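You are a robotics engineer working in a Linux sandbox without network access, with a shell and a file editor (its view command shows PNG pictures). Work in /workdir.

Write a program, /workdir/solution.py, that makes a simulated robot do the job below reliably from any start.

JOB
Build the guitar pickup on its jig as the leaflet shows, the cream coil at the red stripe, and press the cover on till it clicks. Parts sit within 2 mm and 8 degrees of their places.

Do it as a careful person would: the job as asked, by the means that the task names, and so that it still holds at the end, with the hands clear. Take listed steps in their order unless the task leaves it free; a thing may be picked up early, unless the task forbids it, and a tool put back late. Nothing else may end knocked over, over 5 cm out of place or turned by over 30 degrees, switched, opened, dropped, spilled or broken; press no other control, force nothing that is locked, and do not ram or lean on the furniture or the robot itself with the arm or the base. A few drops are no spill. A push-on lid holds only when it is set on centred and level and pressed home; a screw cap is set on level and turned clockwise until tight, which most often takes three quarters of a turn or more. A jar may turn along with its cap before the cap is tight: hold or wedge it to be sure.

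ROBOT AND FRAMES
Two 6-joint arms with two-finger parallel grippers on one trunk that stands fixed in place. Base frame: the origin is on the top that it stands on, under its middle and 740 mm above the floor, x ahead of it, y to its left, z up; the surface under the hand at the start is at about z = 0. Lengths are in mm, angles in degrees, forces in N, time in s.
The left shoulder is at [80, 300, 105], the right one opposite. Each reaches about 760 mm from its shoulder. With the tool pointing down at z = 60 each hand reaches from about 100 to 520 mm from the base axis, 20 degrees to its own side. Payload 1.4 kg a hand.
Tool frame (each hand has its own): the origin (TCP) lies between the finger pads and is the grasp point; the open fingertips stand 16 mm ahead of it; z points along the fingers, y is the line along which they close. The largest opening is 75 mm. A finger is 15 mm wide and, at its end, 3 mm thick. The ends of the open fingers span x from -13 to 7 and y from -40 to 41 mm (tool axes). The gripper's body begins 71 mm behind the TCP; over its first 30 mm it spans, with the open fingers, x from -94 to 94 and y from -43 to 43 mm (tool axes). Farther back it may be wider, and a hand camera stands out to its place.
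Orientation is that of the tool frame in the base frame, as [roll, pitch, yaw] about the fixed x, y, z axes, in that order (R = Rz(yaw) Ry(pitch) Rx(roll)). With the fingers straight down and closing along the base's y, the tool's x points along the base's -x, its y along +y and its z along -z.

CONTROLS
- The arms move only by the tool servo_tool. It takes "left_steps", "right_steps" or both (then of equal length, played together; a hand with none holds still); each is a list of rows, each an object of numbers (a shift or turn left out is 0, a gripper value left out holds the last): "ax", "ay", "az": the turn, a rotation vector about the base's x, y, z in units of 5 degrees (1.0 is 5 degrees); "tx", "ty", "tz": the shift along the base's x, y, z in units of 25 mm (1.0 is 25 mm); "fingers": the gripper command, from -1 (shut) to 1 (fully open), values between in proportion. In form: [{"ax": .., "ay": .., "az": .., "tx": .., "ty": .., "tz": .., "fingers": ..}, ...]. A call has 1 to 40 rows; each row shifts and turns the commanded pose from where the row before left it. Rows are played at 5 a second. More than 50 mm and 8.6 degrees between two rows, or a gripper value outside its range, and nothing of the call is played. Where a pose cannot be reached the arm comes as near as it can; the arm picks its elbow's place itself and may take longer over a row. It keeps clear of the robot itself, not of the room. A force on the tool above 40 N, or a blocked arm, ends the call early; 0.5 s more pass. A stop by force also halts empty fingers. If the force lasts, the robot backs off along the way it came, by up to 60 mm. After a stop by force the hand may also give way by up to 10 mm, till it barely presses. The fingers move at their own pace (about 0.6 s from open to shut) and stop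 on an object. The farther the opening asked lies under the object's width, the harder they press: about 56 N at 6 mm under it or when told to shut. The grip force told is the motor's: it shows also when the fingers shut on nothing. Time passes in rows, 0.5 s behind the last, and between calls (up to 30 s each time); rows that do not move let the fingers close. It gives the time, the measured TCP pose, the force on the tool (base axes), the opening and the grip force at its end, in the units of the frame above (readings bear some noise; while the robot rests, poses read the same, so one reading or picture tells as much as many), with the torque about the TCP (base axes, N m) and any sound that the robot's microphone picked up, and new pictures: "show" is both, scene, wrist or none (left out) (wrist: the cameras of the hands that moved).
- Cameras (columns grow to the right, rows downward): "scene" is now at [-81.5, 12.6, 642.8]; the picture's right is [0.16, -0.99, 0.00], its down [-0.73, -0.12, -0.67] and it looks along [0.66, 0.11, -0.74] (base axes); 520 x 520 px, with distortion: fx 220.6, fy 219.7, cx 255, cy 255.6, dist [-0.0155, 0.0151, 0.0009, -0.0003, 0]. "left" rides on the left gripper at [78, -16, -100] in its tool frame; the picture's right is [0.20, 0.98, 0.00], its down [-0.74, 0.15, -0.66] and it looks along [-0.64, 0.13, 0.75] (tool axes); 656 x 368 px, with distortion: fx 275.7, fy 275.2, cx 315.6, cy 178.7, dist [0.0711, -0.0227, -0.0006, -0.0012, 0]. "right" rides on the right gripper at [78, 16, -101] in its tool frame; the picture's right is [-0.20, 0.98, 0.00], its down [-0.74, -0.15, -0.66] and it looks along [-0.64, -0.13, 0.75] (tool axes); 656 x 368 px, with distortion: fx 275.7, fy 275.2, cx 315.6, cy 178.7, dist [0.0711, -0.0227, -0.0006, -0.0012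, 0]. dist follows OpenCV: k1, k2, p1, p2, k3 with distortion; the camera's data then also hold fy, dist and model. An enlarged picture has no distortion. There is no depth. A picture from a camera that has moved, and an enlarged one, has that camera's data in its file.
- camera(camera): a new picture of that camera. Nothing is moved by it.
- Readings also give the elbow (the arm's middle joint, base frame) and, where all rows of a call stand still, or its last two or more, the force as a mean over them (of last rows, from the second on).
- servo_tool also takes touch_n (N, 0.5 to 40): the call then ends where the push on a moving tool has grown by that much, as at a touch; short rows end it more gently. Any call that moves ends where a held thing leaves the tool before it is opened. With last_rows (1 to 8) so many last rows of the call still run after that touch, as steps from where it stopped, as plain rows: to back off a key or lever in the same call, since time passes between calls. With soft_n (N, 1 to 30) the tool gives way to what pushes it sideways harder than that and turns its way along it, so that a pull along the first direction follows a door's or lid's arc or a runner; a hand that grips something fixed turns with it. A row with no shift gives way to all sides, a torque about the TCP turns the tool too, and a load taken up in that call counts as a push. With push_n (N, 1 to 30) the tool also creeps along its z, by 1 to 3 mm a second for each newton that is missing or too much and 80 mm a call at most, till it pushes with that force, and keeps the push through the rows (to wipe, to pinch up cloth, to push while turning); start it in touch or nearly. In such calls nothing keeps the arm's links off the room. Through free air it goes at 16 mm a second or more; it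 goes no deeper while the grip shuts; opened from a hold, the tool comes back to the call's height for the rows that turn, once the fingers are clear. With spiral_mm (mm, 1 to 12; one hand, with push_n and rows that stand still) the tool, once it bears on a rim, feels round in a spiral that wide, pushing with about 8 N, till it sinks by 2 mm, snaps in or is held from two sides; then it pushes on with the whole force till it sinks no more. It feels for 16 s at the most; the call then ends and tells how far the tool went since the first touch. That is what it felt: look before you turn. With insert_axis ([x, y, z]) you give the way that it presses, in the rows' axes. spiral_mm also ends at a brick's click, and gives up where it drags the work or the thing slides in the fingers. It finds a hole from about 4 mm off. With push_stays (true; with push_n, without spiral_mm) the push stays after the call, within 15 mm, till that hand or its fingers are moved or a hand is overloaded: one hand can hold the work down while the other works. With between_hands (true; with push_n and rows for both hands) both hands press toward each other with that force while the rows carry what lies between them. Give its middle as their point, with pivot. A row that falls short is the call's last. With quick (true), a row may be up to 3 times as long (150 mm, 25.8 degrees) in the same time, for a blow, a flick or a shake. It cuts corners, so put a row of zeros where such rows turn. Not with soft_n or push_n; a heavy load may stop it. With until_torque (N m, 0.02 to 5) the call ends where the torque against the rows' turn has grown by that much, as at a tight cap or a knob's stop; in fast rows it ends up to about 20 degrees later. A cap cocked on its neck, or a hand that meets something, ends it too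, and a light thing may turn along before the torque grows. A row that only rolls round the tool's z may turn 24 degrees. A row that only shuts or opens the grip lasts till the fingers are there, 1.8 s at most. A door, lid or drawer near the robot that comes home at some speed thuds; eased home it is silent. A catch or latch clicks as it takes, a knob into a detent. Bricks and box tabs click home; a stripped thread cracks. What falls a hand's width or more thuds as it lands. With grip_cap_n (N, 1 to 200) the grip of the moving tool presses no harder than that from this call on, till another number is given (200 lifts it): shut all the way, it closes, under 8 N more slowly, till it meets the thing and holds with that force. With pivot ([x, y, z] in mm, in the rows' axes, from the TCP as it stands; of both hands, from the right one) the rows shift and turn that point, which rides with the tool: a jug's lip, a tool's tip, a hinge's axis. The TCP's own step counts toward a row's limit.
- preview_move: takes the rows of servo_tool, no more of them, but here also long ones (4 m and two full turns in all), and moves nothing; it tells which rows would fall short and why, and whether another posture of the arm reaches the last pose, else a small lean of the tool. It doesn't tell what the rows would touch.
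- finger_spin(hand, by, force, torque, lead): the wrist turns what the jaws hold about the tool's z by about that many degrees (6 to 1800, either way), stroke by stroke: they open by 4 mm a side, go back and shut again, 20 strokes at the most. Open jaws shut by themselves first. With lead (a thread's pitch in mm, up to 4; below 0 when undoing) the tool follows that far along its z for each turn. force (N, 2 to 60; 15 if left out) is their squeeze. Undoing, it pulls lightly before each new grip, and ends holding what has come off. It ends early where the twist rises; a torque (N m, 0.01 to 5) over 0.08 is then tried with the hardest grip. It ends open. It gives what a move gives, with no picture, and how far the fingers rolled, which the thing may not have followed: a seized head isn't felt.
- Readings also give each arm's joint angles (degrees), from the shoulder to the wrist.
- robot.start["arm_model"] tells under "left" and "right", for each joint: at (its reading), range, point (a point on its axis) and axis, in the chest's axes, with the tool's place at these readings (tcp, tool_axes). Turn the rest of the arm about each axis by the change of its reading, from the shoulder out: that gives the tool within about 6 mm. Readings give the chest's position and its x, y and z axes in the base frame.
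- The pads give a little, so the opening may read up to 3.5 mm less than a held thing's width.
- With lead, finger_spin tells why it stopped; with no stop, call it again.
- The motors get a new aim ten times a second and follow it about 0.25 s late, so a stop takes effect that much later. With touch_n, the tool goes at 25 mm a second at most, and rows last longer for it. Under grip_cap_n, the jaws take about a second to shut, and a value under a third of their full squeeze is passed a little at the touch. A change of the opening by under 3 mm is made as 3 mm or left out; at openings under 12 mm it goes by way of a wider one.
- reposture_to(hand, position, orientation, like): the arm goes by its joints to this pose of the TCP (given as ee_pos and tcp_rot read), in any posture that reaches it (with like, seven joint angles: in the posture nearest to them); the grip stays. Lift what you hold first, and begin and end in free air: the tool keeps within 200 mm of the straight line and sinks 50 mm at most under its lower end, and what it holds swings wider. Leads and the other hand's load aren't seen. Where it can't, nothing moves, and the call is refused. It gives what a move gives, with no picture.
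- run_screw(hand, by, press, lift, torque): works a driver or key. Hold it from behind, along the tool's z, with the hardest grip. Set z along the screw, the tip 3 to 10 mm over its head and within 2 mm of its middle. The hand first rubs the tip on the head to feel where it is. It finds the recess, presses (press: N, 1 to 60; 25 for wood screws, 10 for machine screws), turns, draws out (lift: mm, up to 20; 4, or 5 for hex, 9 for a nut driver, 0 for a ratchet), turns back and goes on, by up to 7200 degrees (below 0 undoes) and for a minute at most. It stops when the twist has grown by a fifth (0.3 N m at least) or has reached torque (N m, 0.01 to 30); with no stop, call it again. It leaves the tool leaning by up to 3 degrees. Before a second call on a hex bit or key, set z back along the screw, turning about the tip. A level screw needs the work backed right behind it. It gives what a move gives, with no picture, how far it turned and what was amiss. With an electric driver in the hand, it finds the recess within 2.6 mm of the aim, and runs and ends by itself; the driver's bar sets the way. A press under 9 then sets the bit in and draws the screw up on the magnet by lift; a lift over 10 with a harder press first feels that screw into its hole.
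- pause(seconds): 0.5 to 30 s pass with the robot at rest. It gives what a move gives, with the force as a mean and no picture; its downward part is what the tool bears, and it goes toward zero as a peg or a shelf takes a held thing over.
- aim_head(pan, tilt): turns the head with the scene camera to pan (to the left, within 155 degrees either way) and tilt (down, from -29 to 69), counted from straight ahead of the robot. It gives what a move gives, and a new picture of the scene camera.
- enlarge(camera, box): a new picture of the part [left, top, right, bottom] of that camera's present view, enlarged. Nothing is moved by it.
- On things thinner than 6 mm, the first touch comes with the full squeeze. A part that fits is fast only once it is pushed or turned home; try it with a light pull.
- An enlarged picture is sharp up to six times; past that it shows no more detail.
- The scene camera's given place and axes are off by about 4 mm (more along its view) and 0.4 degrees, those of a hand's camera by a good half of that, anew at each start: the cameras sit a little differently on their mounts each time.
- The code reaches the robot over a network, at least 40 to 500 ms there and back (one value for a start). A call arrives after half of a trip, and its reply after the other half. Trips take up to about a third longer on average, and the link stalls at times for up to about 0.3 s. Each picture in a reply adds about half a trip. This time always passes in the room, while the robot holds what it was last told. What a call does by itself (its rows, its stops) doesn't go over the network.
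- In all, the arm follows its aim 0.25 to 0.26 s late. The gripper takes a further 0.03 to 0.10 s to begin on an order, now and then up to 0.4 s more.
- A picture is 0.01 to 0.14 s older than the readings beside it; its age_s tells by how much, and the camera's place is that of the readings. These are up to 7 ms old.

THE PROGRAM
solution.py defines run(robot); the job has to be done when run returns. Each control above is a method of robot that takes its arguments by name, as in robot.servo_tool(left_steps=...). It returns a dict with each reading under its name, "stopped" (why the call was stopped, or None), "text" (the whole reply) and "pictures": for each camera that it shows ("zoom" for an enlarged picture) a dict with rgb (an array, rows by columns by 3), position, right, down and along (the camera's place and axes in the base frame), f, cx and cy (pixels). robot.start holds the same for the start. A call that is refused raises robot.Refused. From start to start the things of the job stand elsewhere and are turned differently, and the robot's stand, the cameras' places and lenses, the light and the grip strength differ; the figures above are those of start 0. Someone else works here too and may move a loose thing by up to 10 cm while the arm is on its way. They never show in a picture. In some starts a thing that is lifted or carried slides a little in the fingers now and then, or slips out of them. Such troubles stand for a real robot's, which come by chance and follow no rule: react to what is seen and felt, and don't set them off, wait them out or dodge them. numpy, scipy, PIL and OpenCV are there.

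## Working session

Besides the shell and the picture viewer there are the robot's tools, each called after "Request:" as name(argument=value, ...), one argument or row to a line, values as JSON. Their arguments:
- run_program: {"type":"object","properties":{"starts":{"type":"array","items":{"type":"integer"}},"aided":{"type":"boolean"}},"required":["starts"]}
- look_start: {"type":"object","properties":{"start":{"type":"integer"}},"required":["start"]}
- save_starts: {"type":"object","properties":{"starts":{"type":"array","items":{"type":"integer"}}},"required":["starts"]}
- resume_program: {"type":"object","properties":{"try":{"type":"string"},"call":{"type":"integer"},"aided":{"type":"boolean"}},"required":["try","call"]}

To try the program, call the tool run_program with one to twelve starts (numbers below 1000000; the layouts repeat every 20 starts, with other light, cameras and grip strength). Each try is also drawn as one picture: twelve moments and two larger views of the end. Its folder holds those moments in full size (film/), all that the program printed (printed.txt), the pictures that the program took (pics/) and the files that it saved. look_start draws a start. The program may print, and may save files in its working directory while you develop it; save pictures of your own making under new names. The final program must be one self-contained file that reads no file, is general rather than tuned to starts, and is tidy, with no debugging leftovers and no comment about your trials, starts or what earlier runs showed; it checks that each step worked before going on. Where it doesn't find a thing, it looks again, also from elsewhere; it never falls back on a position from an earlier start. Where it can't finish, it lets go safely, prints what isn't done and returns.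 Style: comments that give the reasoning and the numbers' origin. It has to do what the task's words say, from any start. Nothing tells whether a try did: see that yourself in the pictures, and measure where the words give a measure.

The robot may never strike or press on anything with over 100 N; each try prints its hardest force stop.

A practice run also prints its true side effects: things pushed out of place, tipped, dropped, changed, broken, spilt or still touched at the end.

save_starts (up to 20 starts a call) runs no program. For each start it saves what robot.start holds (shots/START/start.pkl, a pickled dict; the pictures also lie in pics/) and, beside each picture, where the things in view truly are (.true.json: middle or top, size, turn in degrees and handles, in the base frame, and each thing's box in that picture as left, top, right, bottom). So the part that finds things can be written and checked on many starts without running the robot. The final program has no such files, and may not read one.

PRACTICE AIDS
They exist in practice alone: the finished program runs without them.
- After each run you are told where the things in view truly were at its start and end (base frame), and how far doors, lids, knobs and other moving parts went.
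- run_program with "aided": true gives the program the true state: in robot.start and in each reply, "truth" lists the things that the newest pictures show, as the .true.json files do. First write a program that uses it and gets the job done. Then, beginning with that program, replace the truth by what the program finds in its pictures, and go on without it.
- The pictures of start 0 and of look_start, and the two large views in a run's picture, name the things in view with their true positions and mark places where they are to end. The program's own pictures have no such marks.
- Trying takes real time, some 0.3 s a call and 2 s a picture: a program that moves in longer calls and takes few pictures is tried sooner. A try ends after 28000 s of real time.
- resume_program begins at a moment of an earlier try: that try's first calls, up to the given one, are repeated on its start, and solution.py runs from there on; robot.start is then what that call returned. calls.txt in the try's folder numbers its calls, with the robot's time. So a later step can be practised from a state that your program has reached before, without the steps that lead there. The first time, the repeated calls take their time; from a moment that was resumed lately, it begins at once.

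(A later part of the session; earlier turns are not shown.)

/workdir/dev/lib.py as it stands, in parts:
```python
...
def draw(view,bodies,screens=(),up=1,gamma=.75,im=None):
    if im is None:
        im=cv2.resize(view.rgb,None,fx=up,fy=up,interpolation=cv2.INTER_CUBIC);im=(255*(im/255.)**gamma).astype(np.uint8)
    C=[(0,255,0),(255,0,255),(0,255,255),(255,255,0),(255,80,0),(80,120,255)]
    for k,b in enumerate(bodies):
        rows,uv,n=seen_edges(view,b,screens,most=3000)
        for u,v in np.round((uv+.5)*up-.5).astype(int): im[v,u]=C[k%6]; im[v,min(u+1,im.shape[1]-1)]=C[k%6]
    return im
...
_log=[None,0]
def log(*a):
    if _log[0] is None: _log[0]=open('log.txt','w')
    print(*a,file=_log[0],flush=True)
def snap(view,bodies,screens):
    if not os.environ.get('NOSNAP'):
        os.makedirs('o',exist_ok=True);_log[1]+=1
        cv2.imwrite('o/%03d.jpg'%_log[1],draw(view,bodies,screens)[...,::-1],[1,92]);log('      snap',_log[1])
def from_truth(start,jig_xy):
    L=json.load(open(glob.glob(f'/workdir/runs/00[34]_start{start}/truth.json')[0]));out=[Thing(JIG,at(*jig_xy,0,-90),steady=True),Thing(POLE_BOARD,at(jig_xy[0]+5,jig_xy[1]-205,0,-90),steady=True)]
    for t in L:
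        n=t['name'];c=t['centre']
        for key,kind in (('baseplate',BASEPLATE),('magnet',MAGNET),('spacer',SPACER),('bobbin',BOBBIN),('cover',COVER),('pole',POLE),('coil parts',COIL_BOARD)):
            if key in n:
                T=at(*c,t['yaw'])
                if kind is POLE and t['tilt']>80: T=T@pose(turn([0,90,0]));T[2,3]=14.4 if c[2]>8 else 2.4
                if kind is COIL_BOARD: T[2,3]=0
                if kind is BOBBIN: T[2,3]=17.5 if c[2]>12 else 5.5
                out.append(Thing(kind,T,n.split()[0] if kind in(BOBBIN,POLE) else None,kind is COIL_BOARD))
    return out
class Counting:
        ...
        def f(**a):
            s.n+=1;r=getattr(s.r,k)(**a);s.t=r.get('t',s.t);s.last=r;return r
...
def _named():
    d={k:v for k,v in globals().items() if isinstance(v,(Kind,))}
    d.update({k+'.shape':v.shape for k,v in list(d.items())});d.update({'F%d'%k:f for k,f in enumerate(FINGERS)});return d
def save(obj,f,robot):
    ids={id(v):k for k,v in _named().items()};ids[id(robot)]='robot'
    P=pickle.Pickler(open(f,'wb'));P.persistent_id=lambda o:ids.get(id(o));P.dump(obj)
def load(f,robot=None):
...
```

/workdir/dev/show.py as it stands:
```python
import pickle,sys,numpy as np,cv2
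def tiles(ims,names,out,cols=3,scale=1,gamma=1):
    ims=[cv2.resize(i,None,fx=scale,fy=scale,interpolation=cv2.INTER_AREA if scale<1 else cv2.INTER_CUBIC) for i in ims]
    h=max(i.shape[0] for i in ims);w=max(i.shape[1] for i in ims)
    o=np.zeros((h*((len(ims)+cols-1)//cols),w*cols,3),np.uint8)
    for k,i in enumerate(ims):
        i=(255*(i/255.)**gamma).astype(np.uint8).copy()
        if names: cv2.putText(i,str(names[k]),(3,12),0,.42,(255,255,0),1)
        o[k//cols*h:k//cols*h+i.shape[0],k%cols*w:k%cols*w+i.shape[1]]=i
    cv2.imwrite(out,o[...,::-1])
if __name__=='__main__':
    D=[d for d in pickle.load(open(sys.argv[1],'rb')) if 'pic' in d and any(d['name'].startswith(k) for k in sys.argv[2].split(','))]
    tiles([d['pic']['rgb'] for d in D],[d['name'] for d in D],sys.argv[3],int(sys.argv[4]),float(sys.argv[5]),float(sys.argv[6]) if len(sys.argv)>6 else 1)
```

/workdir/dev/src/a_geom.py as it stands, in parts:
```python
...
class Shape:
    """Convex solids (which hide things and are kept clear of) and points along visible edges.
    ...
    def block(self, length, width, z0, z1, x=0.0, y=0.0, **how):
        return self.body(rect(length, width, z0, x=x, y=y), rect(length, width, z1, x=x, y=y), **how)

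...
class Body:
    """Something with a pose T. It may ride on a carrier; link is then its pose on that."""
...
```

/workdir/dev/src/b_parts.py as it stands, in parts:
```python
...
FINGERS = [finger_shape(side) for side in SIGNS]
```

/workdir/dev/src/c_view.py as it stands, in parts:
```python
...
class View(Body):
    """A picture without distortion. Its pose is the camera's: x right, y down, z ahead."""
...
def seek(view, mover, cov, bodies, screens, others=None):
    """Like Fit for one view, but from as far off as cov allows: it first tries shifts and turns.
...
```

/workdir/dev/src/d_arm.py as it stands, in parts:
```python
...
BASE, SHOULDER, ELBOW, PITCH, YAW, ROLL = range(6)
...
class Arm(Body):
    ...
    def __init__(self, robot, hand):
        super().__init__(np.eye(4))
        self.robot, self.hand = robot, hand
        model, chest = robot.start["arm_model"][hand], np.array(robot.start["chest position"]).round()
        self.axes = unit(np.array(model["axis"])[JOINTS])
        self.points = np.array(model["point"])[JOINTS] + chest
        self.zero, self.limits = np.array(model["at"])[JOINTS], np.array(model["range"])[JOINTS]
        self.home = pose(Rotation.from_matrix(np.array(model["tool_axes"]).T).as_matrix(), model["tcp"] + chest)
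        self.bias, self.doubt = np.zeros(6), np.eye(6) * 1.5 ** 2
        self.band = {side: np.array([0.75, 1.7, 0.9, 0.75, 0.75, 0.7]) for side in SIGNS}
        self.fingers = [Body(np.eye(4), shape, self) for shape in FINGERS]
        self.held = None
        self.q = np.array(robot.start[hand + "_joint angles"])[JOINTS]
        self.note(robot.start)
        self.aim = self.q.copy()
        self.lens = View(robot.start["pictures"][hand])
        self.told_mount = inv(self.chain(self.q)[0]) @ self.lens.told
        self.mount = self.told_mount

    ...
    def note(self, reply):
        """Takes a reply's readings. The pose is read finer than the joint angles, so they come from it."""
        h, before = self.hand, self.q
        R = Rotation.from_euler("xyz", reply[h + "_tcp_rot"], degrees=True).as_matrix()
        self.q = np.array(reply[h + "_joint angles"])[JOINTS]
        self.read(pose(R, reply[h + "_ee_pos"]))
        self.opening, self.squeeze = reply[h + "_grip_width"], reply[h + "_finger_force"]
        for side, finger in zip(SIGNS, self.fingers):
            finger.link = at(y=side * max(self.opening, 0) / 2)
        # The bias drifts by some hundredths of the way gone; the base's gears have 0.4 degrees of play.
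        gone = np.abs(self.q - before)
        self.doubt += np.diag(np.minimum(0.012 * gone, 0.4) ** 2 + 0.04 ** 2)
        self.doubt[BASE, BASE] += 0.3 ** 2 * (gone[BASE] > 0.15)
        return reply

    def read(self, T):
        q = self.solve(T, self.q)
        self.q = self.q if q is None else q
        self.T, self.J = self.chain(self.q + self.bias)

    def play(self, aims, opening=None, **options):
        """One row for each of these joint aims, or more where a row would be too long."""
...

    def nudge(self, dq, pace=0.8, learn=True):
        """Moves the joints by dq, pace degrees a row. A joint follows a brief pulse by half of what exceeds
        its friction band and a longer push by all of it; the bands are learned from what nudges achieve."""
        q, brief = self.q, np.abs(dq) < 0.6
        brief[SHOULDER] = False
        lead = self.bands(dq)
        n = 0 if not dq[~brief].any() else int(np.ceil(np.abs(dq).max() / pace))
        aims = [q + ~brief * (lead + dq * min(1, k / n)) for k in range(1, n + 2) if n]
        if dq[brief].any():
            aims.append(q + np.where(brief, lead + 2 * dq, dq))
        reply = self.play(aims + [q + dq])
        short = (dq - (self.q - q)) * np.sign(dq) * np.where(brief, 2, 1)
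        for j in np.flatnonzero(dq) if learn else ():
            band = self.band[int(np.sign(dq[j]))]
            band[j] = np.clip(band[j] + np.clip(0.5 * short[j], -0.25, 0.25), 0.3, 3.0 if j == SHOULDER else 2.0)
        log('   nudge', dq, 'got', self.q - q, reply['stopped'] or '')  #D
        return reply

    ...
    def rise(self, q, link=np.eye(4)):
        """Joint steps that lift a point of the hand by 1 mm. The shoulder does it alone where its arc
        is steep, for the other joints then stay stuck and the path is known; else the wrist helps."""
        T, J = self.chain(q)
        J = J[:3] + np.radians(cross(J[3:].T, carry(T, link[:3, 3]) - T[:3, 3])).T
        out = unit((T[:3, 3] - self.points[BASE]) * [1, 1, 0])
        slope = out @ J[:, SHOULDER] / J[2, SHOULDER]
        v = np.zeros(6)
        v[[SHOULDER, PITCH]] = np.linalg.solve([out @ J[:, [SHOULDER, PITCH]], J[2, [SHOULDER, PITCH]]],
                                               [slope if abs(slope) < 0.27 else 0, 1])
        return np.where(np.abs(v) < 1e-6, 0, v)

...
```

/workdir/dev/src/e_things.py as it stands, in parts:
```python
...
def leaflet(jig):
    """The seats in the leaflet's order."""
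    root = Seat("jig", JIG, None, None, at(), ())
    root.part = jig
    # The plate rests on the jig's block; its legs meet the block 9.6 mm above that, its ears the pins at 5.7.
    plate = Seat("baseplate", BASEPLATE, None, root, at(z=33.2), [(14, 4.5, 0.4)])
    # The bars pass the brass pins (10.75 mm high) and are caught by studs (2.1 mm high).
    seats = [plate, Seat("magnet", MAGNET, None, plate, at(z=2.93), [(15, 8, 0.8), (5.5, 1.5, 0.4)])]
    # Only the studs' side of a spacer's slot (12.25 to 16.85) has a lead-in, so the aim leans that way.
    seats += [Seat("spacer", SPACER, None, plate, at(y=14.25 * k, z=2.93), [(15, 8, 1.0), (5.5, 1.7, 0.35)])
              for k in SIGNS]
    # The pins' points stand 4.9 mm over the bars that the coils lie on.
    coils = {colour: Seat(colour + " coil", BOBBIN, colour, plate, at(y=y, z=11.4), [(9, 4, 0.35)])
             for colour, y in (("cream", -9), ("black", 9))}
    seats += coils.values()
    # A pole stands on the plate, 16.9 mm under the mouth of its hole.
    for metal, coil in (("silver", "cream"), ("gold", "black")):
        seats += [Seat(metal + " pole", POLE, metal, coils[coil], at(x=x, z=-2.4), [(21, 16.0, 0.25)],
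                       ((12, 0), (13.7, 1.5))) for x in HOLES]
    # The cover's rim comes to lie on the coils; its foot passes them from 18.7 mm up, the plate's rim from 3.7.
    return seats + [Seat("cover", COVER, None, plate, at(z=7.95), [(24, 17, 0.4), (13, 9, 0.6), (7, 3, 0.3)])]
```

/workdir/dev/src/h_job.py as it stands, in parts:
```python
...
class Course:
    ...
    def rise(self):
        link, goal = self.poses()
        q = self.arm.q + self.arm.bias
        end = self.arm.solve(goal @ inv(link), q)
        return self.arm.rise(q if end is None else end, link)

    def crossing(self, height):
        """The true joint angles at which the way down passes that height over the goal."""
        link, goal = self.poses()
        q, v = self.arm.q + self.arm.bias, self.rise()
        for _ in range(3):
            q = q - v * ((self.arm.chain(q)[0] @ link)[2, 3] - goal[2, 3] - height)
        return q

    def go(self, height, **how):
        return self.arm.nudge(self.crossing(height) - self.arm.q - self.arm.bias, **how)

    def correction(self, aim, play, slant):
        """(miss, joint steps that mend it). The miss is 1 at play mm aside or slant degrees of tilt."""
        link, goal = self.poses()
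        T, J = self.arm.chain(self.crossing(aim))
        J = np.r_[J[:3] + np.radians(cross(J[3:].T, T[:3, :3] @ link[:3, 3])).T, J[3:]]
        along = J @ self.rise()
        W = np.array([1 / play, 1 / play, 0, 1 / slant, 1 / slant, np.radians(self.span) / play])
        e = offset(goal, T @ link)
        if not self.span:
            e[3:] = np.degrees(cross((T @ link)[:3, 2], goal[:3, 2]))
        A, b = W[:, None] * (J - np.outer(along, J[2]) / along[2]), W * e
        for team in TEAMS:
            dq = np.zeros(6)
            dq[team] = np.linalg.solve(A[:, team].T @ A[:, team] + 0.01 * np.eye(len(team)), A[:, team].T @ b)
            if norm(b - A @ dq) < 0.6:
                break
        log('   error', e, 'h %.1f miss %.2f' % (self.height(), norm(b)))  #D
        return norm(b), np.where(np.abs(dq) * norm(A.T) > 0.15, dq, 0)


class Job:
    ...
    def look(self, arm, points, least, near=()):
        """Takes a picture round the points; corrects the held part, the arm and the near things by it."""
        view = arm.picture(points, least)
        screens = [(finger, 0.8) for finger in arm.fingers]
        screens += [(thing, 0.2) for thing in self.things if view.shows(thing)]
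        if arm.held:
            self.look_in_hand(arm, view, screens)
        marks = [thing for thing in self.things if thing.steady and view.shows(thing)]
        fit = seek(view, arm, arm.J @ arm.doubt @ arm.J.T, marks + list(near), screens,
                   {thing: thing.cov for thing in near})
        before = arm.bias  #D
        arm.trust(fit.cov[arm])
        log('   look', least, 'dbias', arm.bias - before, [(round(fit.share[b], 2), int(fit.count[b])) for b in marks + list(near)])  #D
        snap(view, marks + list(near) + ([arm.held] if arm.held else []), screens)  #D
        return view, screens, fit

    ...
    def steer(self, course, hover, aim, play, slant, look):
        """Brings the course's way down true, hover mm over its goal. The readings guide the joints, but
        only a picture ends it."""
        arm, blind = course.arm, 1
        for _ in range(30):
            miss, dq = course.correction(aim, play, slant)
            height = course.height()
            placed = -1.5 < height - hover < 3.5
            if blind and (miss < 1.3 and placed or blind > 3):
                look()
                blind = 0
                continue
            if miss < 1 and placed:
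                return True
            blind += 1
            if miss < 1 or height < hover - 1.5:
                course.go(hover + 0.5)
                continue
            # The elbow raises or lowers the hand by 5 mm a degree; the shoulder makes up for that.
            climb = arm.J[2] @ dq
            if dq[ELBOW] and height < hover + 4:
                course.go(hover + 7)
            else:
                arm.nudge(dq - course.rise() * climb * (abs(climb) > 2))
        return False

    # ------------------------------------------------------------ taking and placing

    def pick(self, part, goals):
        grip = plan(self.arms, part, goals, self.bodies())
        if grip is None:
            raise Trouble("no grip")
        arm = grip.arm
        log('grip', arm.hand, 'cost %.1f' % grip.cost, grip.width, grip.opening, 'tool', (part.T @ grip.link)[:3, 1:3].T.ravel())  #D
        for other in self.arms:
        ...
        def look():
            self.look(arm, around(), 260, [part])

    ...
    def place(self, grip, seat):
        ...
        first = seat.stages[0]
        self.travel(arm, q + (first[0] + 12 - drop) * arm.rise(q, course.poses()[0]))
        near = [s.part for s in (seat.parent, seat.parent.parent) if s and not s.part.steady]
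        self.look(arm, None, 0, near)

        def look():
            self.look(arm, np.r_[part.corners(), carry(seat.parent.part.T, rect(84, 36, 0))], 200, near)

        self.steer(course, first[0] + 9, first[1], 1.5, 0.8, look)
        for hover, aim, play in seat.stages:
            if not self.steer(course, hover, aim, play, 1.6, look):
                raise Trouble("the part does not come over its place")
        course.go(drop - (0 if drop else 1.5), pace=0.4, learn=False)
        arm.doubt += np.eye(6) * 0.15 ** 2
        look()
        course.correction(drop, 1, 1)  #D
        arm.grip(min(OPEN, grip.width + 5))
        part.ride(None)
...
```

```bash
cd /workdir/runs/015_start0; cat log.txt; head -5 calls.txt | cut -c1-200
```

```text
mount left [-1.78  0.03  0.27 -0.1  -0.1   0.04] [np.float64(0.64), np.float64(0.62)]
mount right [-0.79  0.7  -0.86 -0.06 -0.13  0.09] [np.float64(0.19), np.float64(0.65)]
== 0 baseplate call 4 t 1.9
grip left cost 0.0 36.0 43.0 tool [-1. -0.  0.  0.  0. -1.]
   look 0 dbias [ 0.45  1.11 -0.85  1.52 -0.45 -1.86] [(np.float64(0.0), 0), (np.float64(0.0), 0), (np.float64(0.92), 129)]
      snap 1
   look 260 dbias [-0.02  0.13 -0.11  0.08 -0.01  0.01] [(np.float64(0.0), 0), (np.float64(0.0), 0), (np.float64(0.72), 49)]
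      snap 2
  found [-0.39  0.63  0.36  0.32 -0.09  0.17] 0.7 260
      snap 3
   error [ 4.7   6.67 -0.    1.65 -2.09  2.8 ] h 25.6 miss 9.22
   nudge [ 0.   -1.62  0.    0.52  0.    0.  ] got [ 0.08 -1.94 -0.05  0.72 -0.08 -0.07] 
   error [ 4.78  7.32 -0.    1.74 -2.15  2.94] h 34.7 miss 9.89
   nudge [ 0.   -1.26  1.03 -1.94  2.09  2.82] got [ 0.06 -1.76  1.25 -2.02  2.21  2.88] 
   error [ 0.18 -0.07 -0.   -0.99 -0.36  0.15] h 36.0 miss 0.48
   nudge [ 0.    2.07  0.   -0.67  0.    0.  ] got [-0.01  2.79  0.09 -0.84 -0.03 -0.01] 
   error [ 0.95  0.12 -0.   -0.94 -0.45  0.14] h 22.8 miss 1.14
   look 260 dbias [-0.08  0.16 -0.07  0.06 -0.03 -0.01] [(np.float64(0.0), 0), (np.float64(0.0), 0), (np.float64(0.78), 50), (np.float64(0.72), 268)]
      snap 4
   error [ 0.79 -1.15 -0.   -1.18 -0.46 -0.1 ] h 22.5 miss 1.63
   nudge [ 0.   -0.85  0.    0.27  0.    0.  ] got [ 0.07 -0.64 -0.01  0.21 -0.02  0.01] 
   error [ 0.7  -0.74  0.   -1.17 -0.46 -0.03] h 25.6 miss 1.24
   look 260 dbias [ 0.02  0.04 -0.03  0.01  0.02  0.03] [(np.float64(0.0), 0), (np.float64(0.0), 0), (np.float64(0.83), 49), (np.float64(0.72), 268)]
      snap 5
   error [ 0.25 -1.39 -0.   -1.39 -0.41 -0.12] h 25.7 miss 1.68
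   nudge [ 0.    0.    0.    0.   -0.45  0.  ] got [ 0.06  0.04  0.02  0.04 -0.33  0.01] 
   error [ 0.35  0.03 -0.   -1.04 -0.43 -0.07] h 25.7 miss 0.60
   look 260 dbias [ 0.02  0.02 -0.01  0.01  0.02  0.02] [(np.float64(0.0), 0), (np.float64(0.0), 0), (np.float64(0.84), 48), (np.float64(0.73), 272)]
      snap 6
   error [-0.01 -0.45 -0.   -1.13 -0.39 -0.13] h 25.9 miss 0.69
   nudge [ 0.    5.53  0.   -1.79  0.    0.  ] got [ 0.13  6.21  0.18 -1.71  0.09  0.12] 
   nudge [ 0.   -0.83  0.    0.27  0.    0.  ] got [-0.11 -0.92  0.08  0.32  0.   -0.13] 
   look 260 dbias [ 0.01 -0.06 -0.08 -0.01  0.03  0.04] [(np.float64(0.0), 0), (np.float64(0.0), 0), (np.float64(0.75), 36), (np.float64(0.71), 281)]
      snap 7
   error [ 1.75 -0.21 -0.   -1.15 -0.76 -0.16] h 0.6 miss 2.24
  closed 35.3 55.9 36.0
   look 220 dbias [ 0.07  0.06 -0.07  0.05  0.06  0.04] [(np.float64(0.0), 0), (np.float64(0.0), 0), (np.float64(0.76), 38), (np.float64(0.71), 248)]
      snap 8
  link [ 0.11 -0.25  0.59  0.78  1.29  0.17]
   held [-0.04 -0.03  0.03 -0.02  0.16 -0.1 ] 0.75 253
   look 0 dbias [ 0.43 -0.1  -0.09 -0.08 -0.04  0.17] [(np.float64(0.41), 185), (np.float64(0.31), 166), (np.float64(0.0), 0)]
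      snap 9
   error [ 4.35  0.87 -4.5   0.49  0.27 -0.53] h 20.3 miss 3.04
   nudge [ 0.   -0.59  0.    0.19  0.    0.  ] got [-0.08 -0.26 -0.08  0.   -0.12 -0.  ] 
   error [ 3.76  1.43 -4.5   0.67  0.27 -0.6 ] h 22.0 miss 2.84
   nudge [ 0.   -1.51  0.    0.48  0.    0.  ] got [-0.11 -1.73  0.01  0.38  0.04 -0.03] 
   error [ 2.74  1.41 -4.5   0.76  0.41 -0.68] h 31.1 miss 2.34
   nudge [-0.33  0.92 -1.13  1.04  0.17 -0.98] got [-0.45  1.08 -0.65  0.94  0.12 -1.13] 
   error [ 1.27 -2.26 -4.5  -0.09 -0.15 -0.  ] h 28.4 miss 1.74
   held [-0.03  0.06  0.05  0.05  0.15 -0.07] 0.74 253
   look 200 dbias [ 0.22  0.02  0.02  0.   -0.02  0.04] [(np.float64(0.29), 167), (np.float64(0.29), 2), (np.float64(0.0), 0)]
      snap 10
   error [ 2.83 -1.9  -4.5  -0.19 -0.32  0.13] h 28.1 miss 2.32
   nudge [ 0.    0.    0.   -0.67  0.22  0.  ] got [-0.07  0.04 -0.03 -0.69  0.14 -0.13] 
   error [-0.11 -0.08 -4.5   0.25  0.28  0.18] h 27.9 miss 0.48
   nudge [ 0.    0.83  0.   -0.26  0.    0.  ] got [ 0.01  0.78  0.07 -0.29 -0.03  0.08] 
   error [ 0.22 -0.12 -4.5   0.28  0.27  0.11] h 23.4 miss 0.51
   held [-0.02  0.05  0.05  0.08  0.15 -0.08] 0.73 253
   look 200 dbias [-0.09  0.01  0.02  0.02  0.04  0.  ] [(np.float64(0.31), 165), (np.float64(0.03), 1), (np.float64(0.0), 0)]
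      snap 11
   error [ 0.58 -1.36 -4.5   0.07  0.2   0.02] h 23.4 miss 1.02
   nudge [ 0.    0.    0.   -0.2  -0.17 -0.3 ] got [-0.06  0.09 -0.17 -0.12 -0.17 -0.34] 
   error [-0.45 -0.19 -4.5   0.33  0.22  0.3 ] h 23.5 miss 0.60
   held [-0.03  0.04  0.06  0.04  0.1  -0.08] 0.73 253
   look 200 dbias [ 0.01  0.01  0.01  0.   -0.01  0.01] [(np.float64(0.3), 169), (np.float64(0.0), 1), (np.float64(0.0), 0)]
      snap 12
   error [-0.09 -0.72 -4.5   0.32  0.31  0.22] h 23.0 miss 0.74
   error [-0.09 -0.72 -4.5   0.32  0.31  0.22] h 23.0 miss 1.87
   nudge [ 0.    0.    0.   -0.1  -0.17  0.  ] got [ 0.08  0.1  -0.19 -0.05 -0.3   0.01] 
   error [ 0.15  1.11 -4.5   0.61  0.18  0.29] h 23.1 miss 2.87
   nudge [0.   0.   0.   0.16 0.27 0.  ] got [ 0.01 -0.07  0.09  0.2   0.2  -0.01] 
   error [ 0.62 -0.29 -4.5   0.3   0.16  0.31] h 23.2 miss 1.79
   nudge [ 0.    0.    0.   -0.14  0.08  0.  ] got [ 0.01  0.01  0.02 -0.09  0.08  0.01] 
   error [ 0.29 -0.2  -4.5   0.3   0.27  0.31] h 23.1 miss 1.02
   held [-0.03  0.05  0.06  0.11  0.16 -0.07] 0.73 253
   look 200 dbias [-0.05 -0.   -0.01 -0.    0.03  0.01] [(np.float64(0.3), 164), (np.float64(0.13), 1), (np.float64(0.0), 0)]
      snap 13
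   error [ 0.52 -1.2  -4.5   0.11  0.18  0.25] h 23.1 miss 3.29
   nudge [ 0.    0.    0.   -0.27 -0.13  0.  ] got [ 0.05  0.06 -0.14 -0.32 -0.04 -0.05] 
   error [-0.72  0.75 -4.5   0.42  0.43  0.35] h 23.3 miss 2.67
   nudge [0.   0.   0.   0.23 0.   0.  ] got [0.07 0.01 0.01 0.34 0.05 0.05] 
   error [ 0.54 -0.27 -4.5   0.12  0.21  0.37] h 23.3 miss 1.61
   nudge [ 0.    0.    0.   -0.12  0.07  0.  ] got [-0.03 -0.04  0.02 -0.05 -0.07 -0.03] 
   error [ 0.43 -0.13 -4.5   0.21  0.21  0.36] h 23.4 miss 1.26
   nudge [ 0.    0.    0.   -0.08  0.07  0.  ] got [-0.1   0.01  0.07 -0.14  0.08 -0.  ] 
   error [-0.3  -0.54 -4.5   0.24  0.33  0.26] h 23.1 miss 1.60
   held [-0.04  0.04  0.09 -0.02  0.05 -0.07] 0.73 253
   look 200 dbias [ 0.06 -0.   -0.05 -0.05 -0.04  0.03] [(np.float64(0.29), 161), (np.float64(0.0), 1), (np.float64(0.0), 0)]
      snap 14
   error [ 0.24 -0.29 -4.5   0.31  0.42  0.29] h 23.3 miss 1.09
   nudge [ 0.    0.    0.   -0.08  0.    0.  ] got [-0.1   0.04 -0.07 -0.19 -0.11 -0.09] 
   error [-0.73  0.4  -4.5   0.55  0.49  0.28] h 23.2 miss 2.17
   nudge [ 0.    0.    0.    0.17 -0.08  0.  ] got [ 0.07  0.06 -0.06  0.22  0.06  0.05] 
   error [-0.1   0.02 -4.5   0.34  0.39  0.29] h 23.3 miss 0.60
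   nudge [ 0.    1.62  0.   -0.51  0.    0.  ] got [ 0.05  1.58  0.06 -0.8  -0.05  0.01] 
   error [-0.45  1.08 -4.5   0.59  0.54  0.33] h 14.4 miss 3.01
   nudge [0.   0.   0.   0.24 0.12 0.  ] got [-0.02  0.04 -0.02  0.27  0.12 -0.03] 
   error [-0.03 -0.13 -4.5   0.29  0.43  0.35] h 14.4 miss 0.69
   held [-0.02  0.05  0.07  0.02  0.08 -0.07] 0.72 253
   look 200 dbias [-0.07 -0.04 -0.06 -0.02  0.06 -0.01] [(np.float64(0.32), 154), (np.float64(0.0), 0), (np.float64(0.0), 0)]
      snap 15
   error [-0.25 -0.79 -4.5   0.16  0.49  0.27] h 14.8 miss 2.14
   nudge [ 0.    0.    0.   -0.09 -0.22  0.  ] got [-0.05  0.13 -0.2  -0.1  -0.29 -0.05] 
   error [-0.76  0.67 -4.5   0.49  0.4   0.28] h 14.7 miss 2.60
   nudge [0.   0.   0.   0.22 0.   0.  ] got [-0.06 -0.03  0.04  0.06 -0.08 -0.06] 
   error [-0.53  0.27 -4.5   0.5   0.3   0.28] h 14.7 miss 1.59
   nudge [ 0.    0.    0.    0.12 -0.06  0.  ] got [ 0.04 -0.    0.03  0.03 -0.21  0.04] 
   error [ 0.36  0.69 -4.5   0.62  0.12  0.28] h 14.5 miss 2.02
   nudge [0.   0.   0.   0.06 0.22 0.  ] got [ 0.03 -0.03  0.03  0.02  0.28  0.02] 
   error [-0.03  0.03 -4.5   0.39  0.3   0.28] h 14.7 miss 0.53
   held [-0.05  0.03  0.07 -0.09  0.06 -0.11] 0.71 253
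   look 200 dbias [-0.    0.01  0.01  0.02  0.01  0.01] [(np.float64(0.32), 153), (np.float64(0.0), 0), (np.float64(0.0), 0)]
      snap 16
   error [ 0.51 -0.55 -4.5   0.31  0.34  0.17] h 14.5 miss 1.90
   nudge [ 0.    0.    0.   -0.16  0.    0.  ] got [-0.02  0.05 -0.07 -0.29 -0.07 -0.06] 
   error [-0.57  0.8  -4.5   0.61  0.52  0.22] h 14.4 miss 2.53
   nudge [0.   0.   0.   0.22 0.   0.  ] got [-0.    0.04 -0.04  0.28 -0.02 -0.02] 
   error [ 0.19  0.02 -4.5   0.41  0.31  0.23] h 14.4 miss 0.67
   held [-0.04  0.03  0.08 -0.07  0.04 -0.1 ] 0.73 253
   look 200 dbias [ 0.05  0.05  0.04  0.   -0.04  0.03] [(np.float64(0.35), 154), (np.float64(0.0), 0), (np.float64(0.0), 0)]
      snap 17
   error [ 1.2  -0.49 -4.5   0.31  0.26  0.24] h 14.0 miss 3.27
   nudge [ 0.    0.    0.   -0.26  0.17  0.  ] got [ 0.05  0.08 -0.11 -0.24 -0.01 -0.08] 
   error [ 0.25  0.95 -4.5   0.52  0.45  0.37] h 14.0 miss 2.55
   nudge [0.   0.   0.   0.08 0.31 0.34] got [-0.05 -0.01  0.02  0.09  0.38  0.33] 
   error [-0.26 -0.45 -4.5   0.18  0.63 -0.02] h 14.2 miss 1.37
   nudge [ 0.    0.    0.    0.   -0.15  0.  ] got [-0.01  0.06 -0.06  0.07 -0.08 -0.01] 
   error [-0.12 -0.36 -4.5   0.19  0.54 -0.02] h 14.1 miss 1.01
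   held [-0.02  0.05  0.07 -0.02  0.06 -0.07] 0.73 253
   look 200 dbias [ 0.01  0.02 -0.01 -0.02 -0.    0.01] [(np.float64(0.34), 150), (np.float64(0.0), 0), (np.float64(0.0), 0)]
      snap 18
   error [ 0.37 -0.96 -4.5   0.12  0.52 -0.08] h 14.0 miss 2.60
   nudge [ 0.    0.    0.   -0.21 -0.12  0.  ] got [-0.04  0.08 -0.14 -0.13 -0.18 -0.01] 
   error [-0.23  0.23 -4.5   0.39  0.52 -0.1 ] h 13.9 miss 0.92
   held [-0.04  0.04  0.06 -0.06  0.08 -0.11] 0.72 253
   look 200 dbias [ 0.01  0.01 -0.   -0.01 -0.01  0.02] [(np.float64(0.28), 154), (np.float64(0.0), 0), (np.float64(0.0), 0)]
      snap 19
   error [ 0.37 -0.31 -4.5   0.28  0.53 -0.14] h 13.9 miss 1.28
   nudge [ 0.   0.   0.  -0.1  0.   0. ] got [-0.08  0.09 -0.13 -0.11 -0.13 -0.06] 
   error [-0.45  0.48 -4.5   0.49  0.54 -0.15] h 13.9 miss 1.74
   nudge [0.   0.   0.   0.15 0.   0.  ] got [ 0.05 -0.02  0.03  0.13 -0.01  0.04] 
TROUBLE the part does not come over its place
== end call 62 t 71.0
1 0.9 s reposture_to
2 1.0 s enlarge
3 1.9 s reposture_to
4 2.1 s enlarge
5 6.7 s servo_tool
```

```bash
cd /workdir; cat > ov.py <<'E'
import sys,glob,cv2
sys.path.insert(0,'/workdir/dev')
from show import tiles
d=glob.glob('/workdir/runs/'+sys.argv[1]+'*')[0];ks=[int(k) for k in sys.argv[2].split(',')]
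tiles([cv2.imread(f'{d}/o/{k:03d}.jpg')[...,::-1] for k in ks],ks,'/tmp/a.png',int(sys.argv[3]) if len(sys.argv)>3 else 2,float(sys.argv[4]) if len(sys.argv)>4 else 1)
E
python3 ov.py 015_start0 1,4,8,9,10,19
```

```text
(no output)
```

View /tmp/a.png

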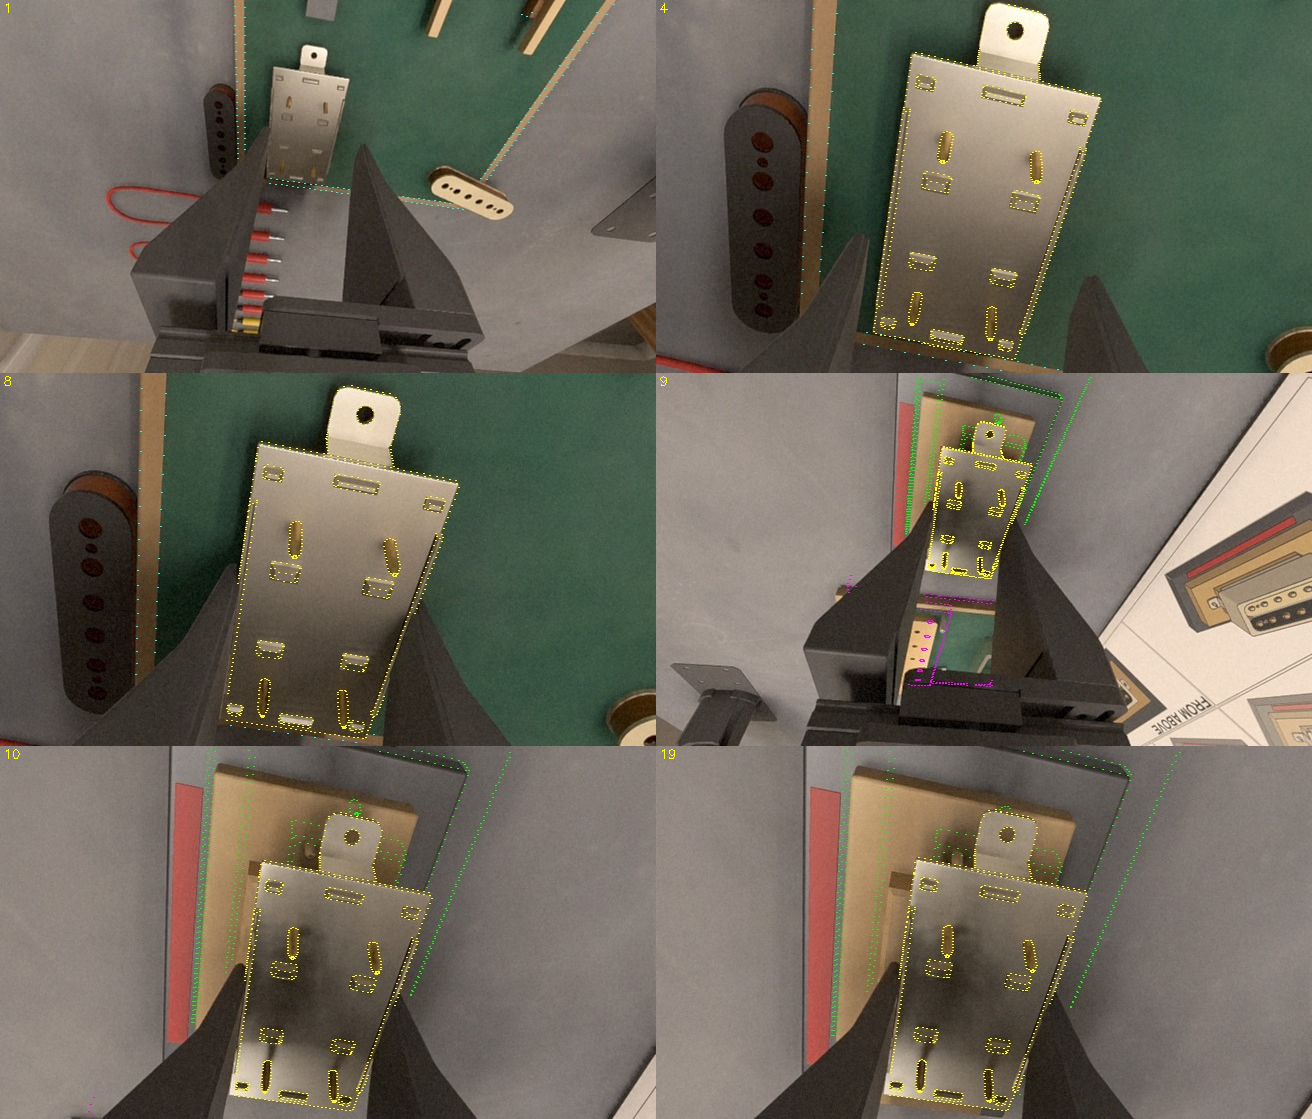

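```bash
cd /workdir; python3 - <<'E'
p='dev/src/d_arm.py';s=open(p).read()
s=s.replace('''        # The bias drifts by some hundredths of the way gone; the base's gears have 0.4 degrees of play.
        gone = np.abs(self.q - before)
        self.doubt += np.diag(np.minimum(0.012 * gone, 0.4) ** 2 + 0.04 ** 2)
''','''        # The bias drifts with the posture; the readings are good to 0.06 degrees; the base's gears have play.
        gone = np.abs(self.q - before)
        self.doubt += np.eye(6) * (min(0.015 * gone.max(), 0.9) ** 2 + 0.06 ** 2)
''')
s=s.replace('''    def nudge(self, dq, pace=0.8, learn=True):''','''    def nudge(self, dq, pace=0.8, learn=True, pulse=0.6):''')
s=s.replace('''np.abs(dq) < 0.6
        brief''','''np.abs(dq) < pulse
        brief''')
s=s.replace("abs(slope) < 0.27","abs(slope) < 0.33")
s=s.replace('''        self.fingers = [Body(np.eye(4), shape, self) for shape in FINGERS]
''','''        self.fingers = [Body(np.eye(4), shape, self) for shape in FINGERS]
        self.palm = Body(np.eye(4), PALM, self)
''')
open(p,'w').write(s)
p='dev/src/b_parts.py';s=open(p).read()
s+='''PALM = Shape(1.0).block(100, 190, -110, -66, x=-44, weight=0)   # the gripper's body, as far as it hides things
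'''
open(p,'w').write(s)

p='dev/src/h_job.py';s=open(p).read()
s=s.replace('''screens = [(finger, 0.8) for finger in arm.fingers]''','''screens = [(body, 0.8) for body in arm.fingers + [arm.palm]]''')
s=s.replace('''        return self.arm.nudge(self.crossing(height) - self.arm.q - self.arm.bias, **how)''','''        return self.arm.nudge(self.crossing(height) - self.arm.q - self.arm.bias, pulse=0, **how)''')
old=s[s.index('        arm, blind = course.arm, 1'):s.index('    # ------------------------------------------------------------ taking')]
new='''        arm, blind = course.arm, 1
        for _ in range(36):
            miss, dq = course.correction(aim, play, slant)
            height = course.height()
            placed = -1.5 < height - hover < 3.5
            if blind and (miss * play < 2.5 and placed or blind > 2):
                look()
                blind = 0
                continue
            if miss < 1 and placed:
                return True
            blind += 1
            # The elbow raises or lowers the hand by 5 mm a degree, so it needs room underneath.
            room = 6 if dq[ELBOW] or miss * play > 4 else 0
            if height < hover - 1.5 + room / 2 or miss < 1:
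                course.go(hover + 0.5 + room)
            else:
                climb = hover + 0.5 + room - height - arm.J[2] @ dq
                arm.nudge(dq + course.rise() * climb * (not -2.5 - room < climb < 1.5))
        return False

'''
s=s.replace(old,new)
s=s.replace('''        self.steer(course, first[0] + 9, first[1], 1.5, 0.8, look)
''','')
s=s.replace('''        fit = seek(view, arm, arm.J @ arm.doubt''','''        state = freeze(self, arm, view, near)  #D
        fit = seek(view, arm, arm.J @ arm.doubt''')
s=s.replace('''        snap(view, marks + list(near) + ([arm.held] if arm.held else []), screens)  #D
''','''        snap(view, marks + list(near) + ([arm.held] if arm.held else []), screens, state, fit)  #D
''')
s=s.replace('''[(round(fit.share[b], 2), int(fit.count[b])) for b in marks + list(near)])''','''shares(fit))''')
s=s.replace("log('   error', e, 'h","log('   error', e[[0, 1, 3, 4, 5]], 'h")
open(p,'w').write(s)

p='dev/src/e_things.py';s=open(p).read()
s=s.replace("[(14, 4.5, 0.4)]","[(13, 5.5, 0.65)]").replace("[(15, 8, 0.8), (5.5, 1.5, 0.4)]","[(14, 6, 1.0), (5, 1.5, 0.6)]").replace("[(15, 8, 1.0), (5.5, 1.7, 0.35)]","[(14, 6, 1.0), (5, 1.7, 0.45)]").replace("[(9, 4, 0.35)]","[(8, 4, 0.55)]").replace("(21, 16.0, 0.25)","(20, 16.3, 0.35)")
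open(p,'w').write(s)

p='dev/lib.py';s=open(p).read()
old=s[s.index('def snap'):s.index('def from_truth')]
new='''def shares(fit): return ' '.join('%s %.2f/%d'%(nm(b),fit.share[b],n) for b,n in fit.count.items() if n>=1)
def nm(b): return [k for k,v in globals().items() if isinstance(v,Kind) and v is getattr(b,'kind',0)][0].lower() if hasattr(b,'kind') else 'finger'
def freeze(job,*rest):
    import io;f=io.BytesIO();save((job,)+rest,f,job.robot);return f.getvalue()
def snap(view,bodies,screens,state=None,fit=None):
    if not os.environ.get('NOSNAP'):
        os.makedirs('o',exist_ok=True);_log[1]+=1
        cv2.imwrite('o/%03d.jpg'%_log[1],draw(view,bodies,screens)[...,::-1],[1,92]);log('      snap',_log[1])
        if state and sum(fit.share[b]*n for b,n in fit.count.items())<.5*sum(fit.count.values()) and len(glob.glob('o/*.pkl'))<25: open('o/%03d.pkl'%_log[1],'wb').write(state)
'''
s=s.replace(old,new)
s=s.replace("P=pickle.Pickler(open(f,'wb'))","P=pickle.Pickler(open(f,'wb') if isinstance(f,str) else f)")
s=s.replace("d.update({'F%d'%k:f for k,f in enumerate(FINGERS)});","d.update({'F%d'%k:f for k,f in enumerate(FINGERS)});d['PALM']=PALM;")
s+='''
def _vget(s): return {k:v for k,v in s.__dict__.items() if k not in('image','maps')}
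def _vset(s,d): s.__dict__.update(d);s.maps={};s.image=cv2.GaussianBlur(s.rgb.astype(np.float32),(0,0),.7)
View.__getstate__=_vget;View.__setstate__=_vset
'''
open(p,'w').write(s)
E
cat > lg.sh <<'E'
#!/bin/bash
# lg.sh run [grep -v pattern]
cat /workdir/runs/$1*/log.txt | grep -v "${2:-zzzz}" | sed 's/np.float64//g; s/  */ /g; s/\[ /[/g; s/ \]/]/g; s/0\.\([] ]\)/0\1/g' | awk '/^ snap/{printf " #%s",$2;next}{printf "\n%s",$0}'; echo
E
chmod +x lg.sh
```

```text
(no output)
```

Request:
run_program(
  starts=[0],
  aided=true,
)

```text
start 0: the program ran to its end; ended at 118 s after 96 calls; force stops 0; side effects: hb magnet is still touched; picture: runs/016_start0/film.png
truly, at the start (base frame, mm): pickup baseplate middle [350.0, 325.0, 29.0], turned -90.0 degrees; bar magnet middle [350.0, 240.0, 23.0], turned -90.0 degrees; maple spacer middle [300.0, 240.0, 23.0], turned -90.0 degrees; maple spacer middle [255.0, 240.0, 23.0], turned -90.0 degrees; cream coil bobbin middle [230.0, 359.0, 18.0], turned -18.0 degrees; black coil bobbin middle [400.0, 349.0, 6.0], turned -90.0 degrees; gold pole piece middle [397.0, -208.0, 9.0], turned -20.0 degrees; open pickup cover middle [374.0, -106.0, 22.0], turned -91.0 degrees; blue mini plug middle [374.0, -288.0, 5.0], turned 90.0 degrees; blue mini plug middle [374.0, -322.0, 5.0], turned 90.0 degrees; blue mini plug middle [374.0, -252.0, 5.0], turned 90.0 degrees; blue harness lead middle [449.0, -270.0, 2.0]; blue mini plug middle [374.0, -358.0, 5.0], turned 90.0 degrees; blue harness lead middle [449.0, -340.0, 2.0]; coil parts board middle [305.0, 285.0, 14.0], turned -90.0 degrees; blue mini plug middle [374.0, -392.0, 5.0], turned 90.0 degrees
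truly, at the end (base frame, mm): pickup baseplate middle [305.0, 90.0, 39.0], turned 93.0 degrees; bar magnet middle [306.0, 88.0, 47.0], turned -88.0 degrees; maple spacer middle [300.0, 240.0, 23.0], turned -90.0 degrees; maple spacer middle [255.0, 240.0, 23.0], turned -90.0 degrees; black coil bobbin middle [400.0, 349.0, 6.0], turned -90.0 degrees; open pickup cover middle [374.0, -106.0, 22.0], turned -91.0 degrees; pickup jig middle [300.0, 80.0, 16.0], turned -90.0 degrees; coil parts board middle [305.0, 285.0, 14.0], turned -90.0 degrees; pole piece board middle [305.0, -125.0, 10.0], turned -90.0 degrees; yellow scrap tray middle [265.0, -432.0, 13.0], turned -90.0 degrees; pickup leaflet middle [568.0, -11.0, 133.0], turned -81.0 degrees; blue mini plug middle [374.0, -428.0, 5.0], turned 90.0 degrees; blue mini plug middle [374.0, -392.0, 5.0], turned 90.0 degrees; red mini plug middle [374.0, 412.0, 5.0], turned 90.0 degrees; blue mini plug middle [374.0, -358.0, 5.0], turned 90.0 degrees; blue mini plug middle [374.0, -252.0, 5.0], turned 90.0 degrees
```

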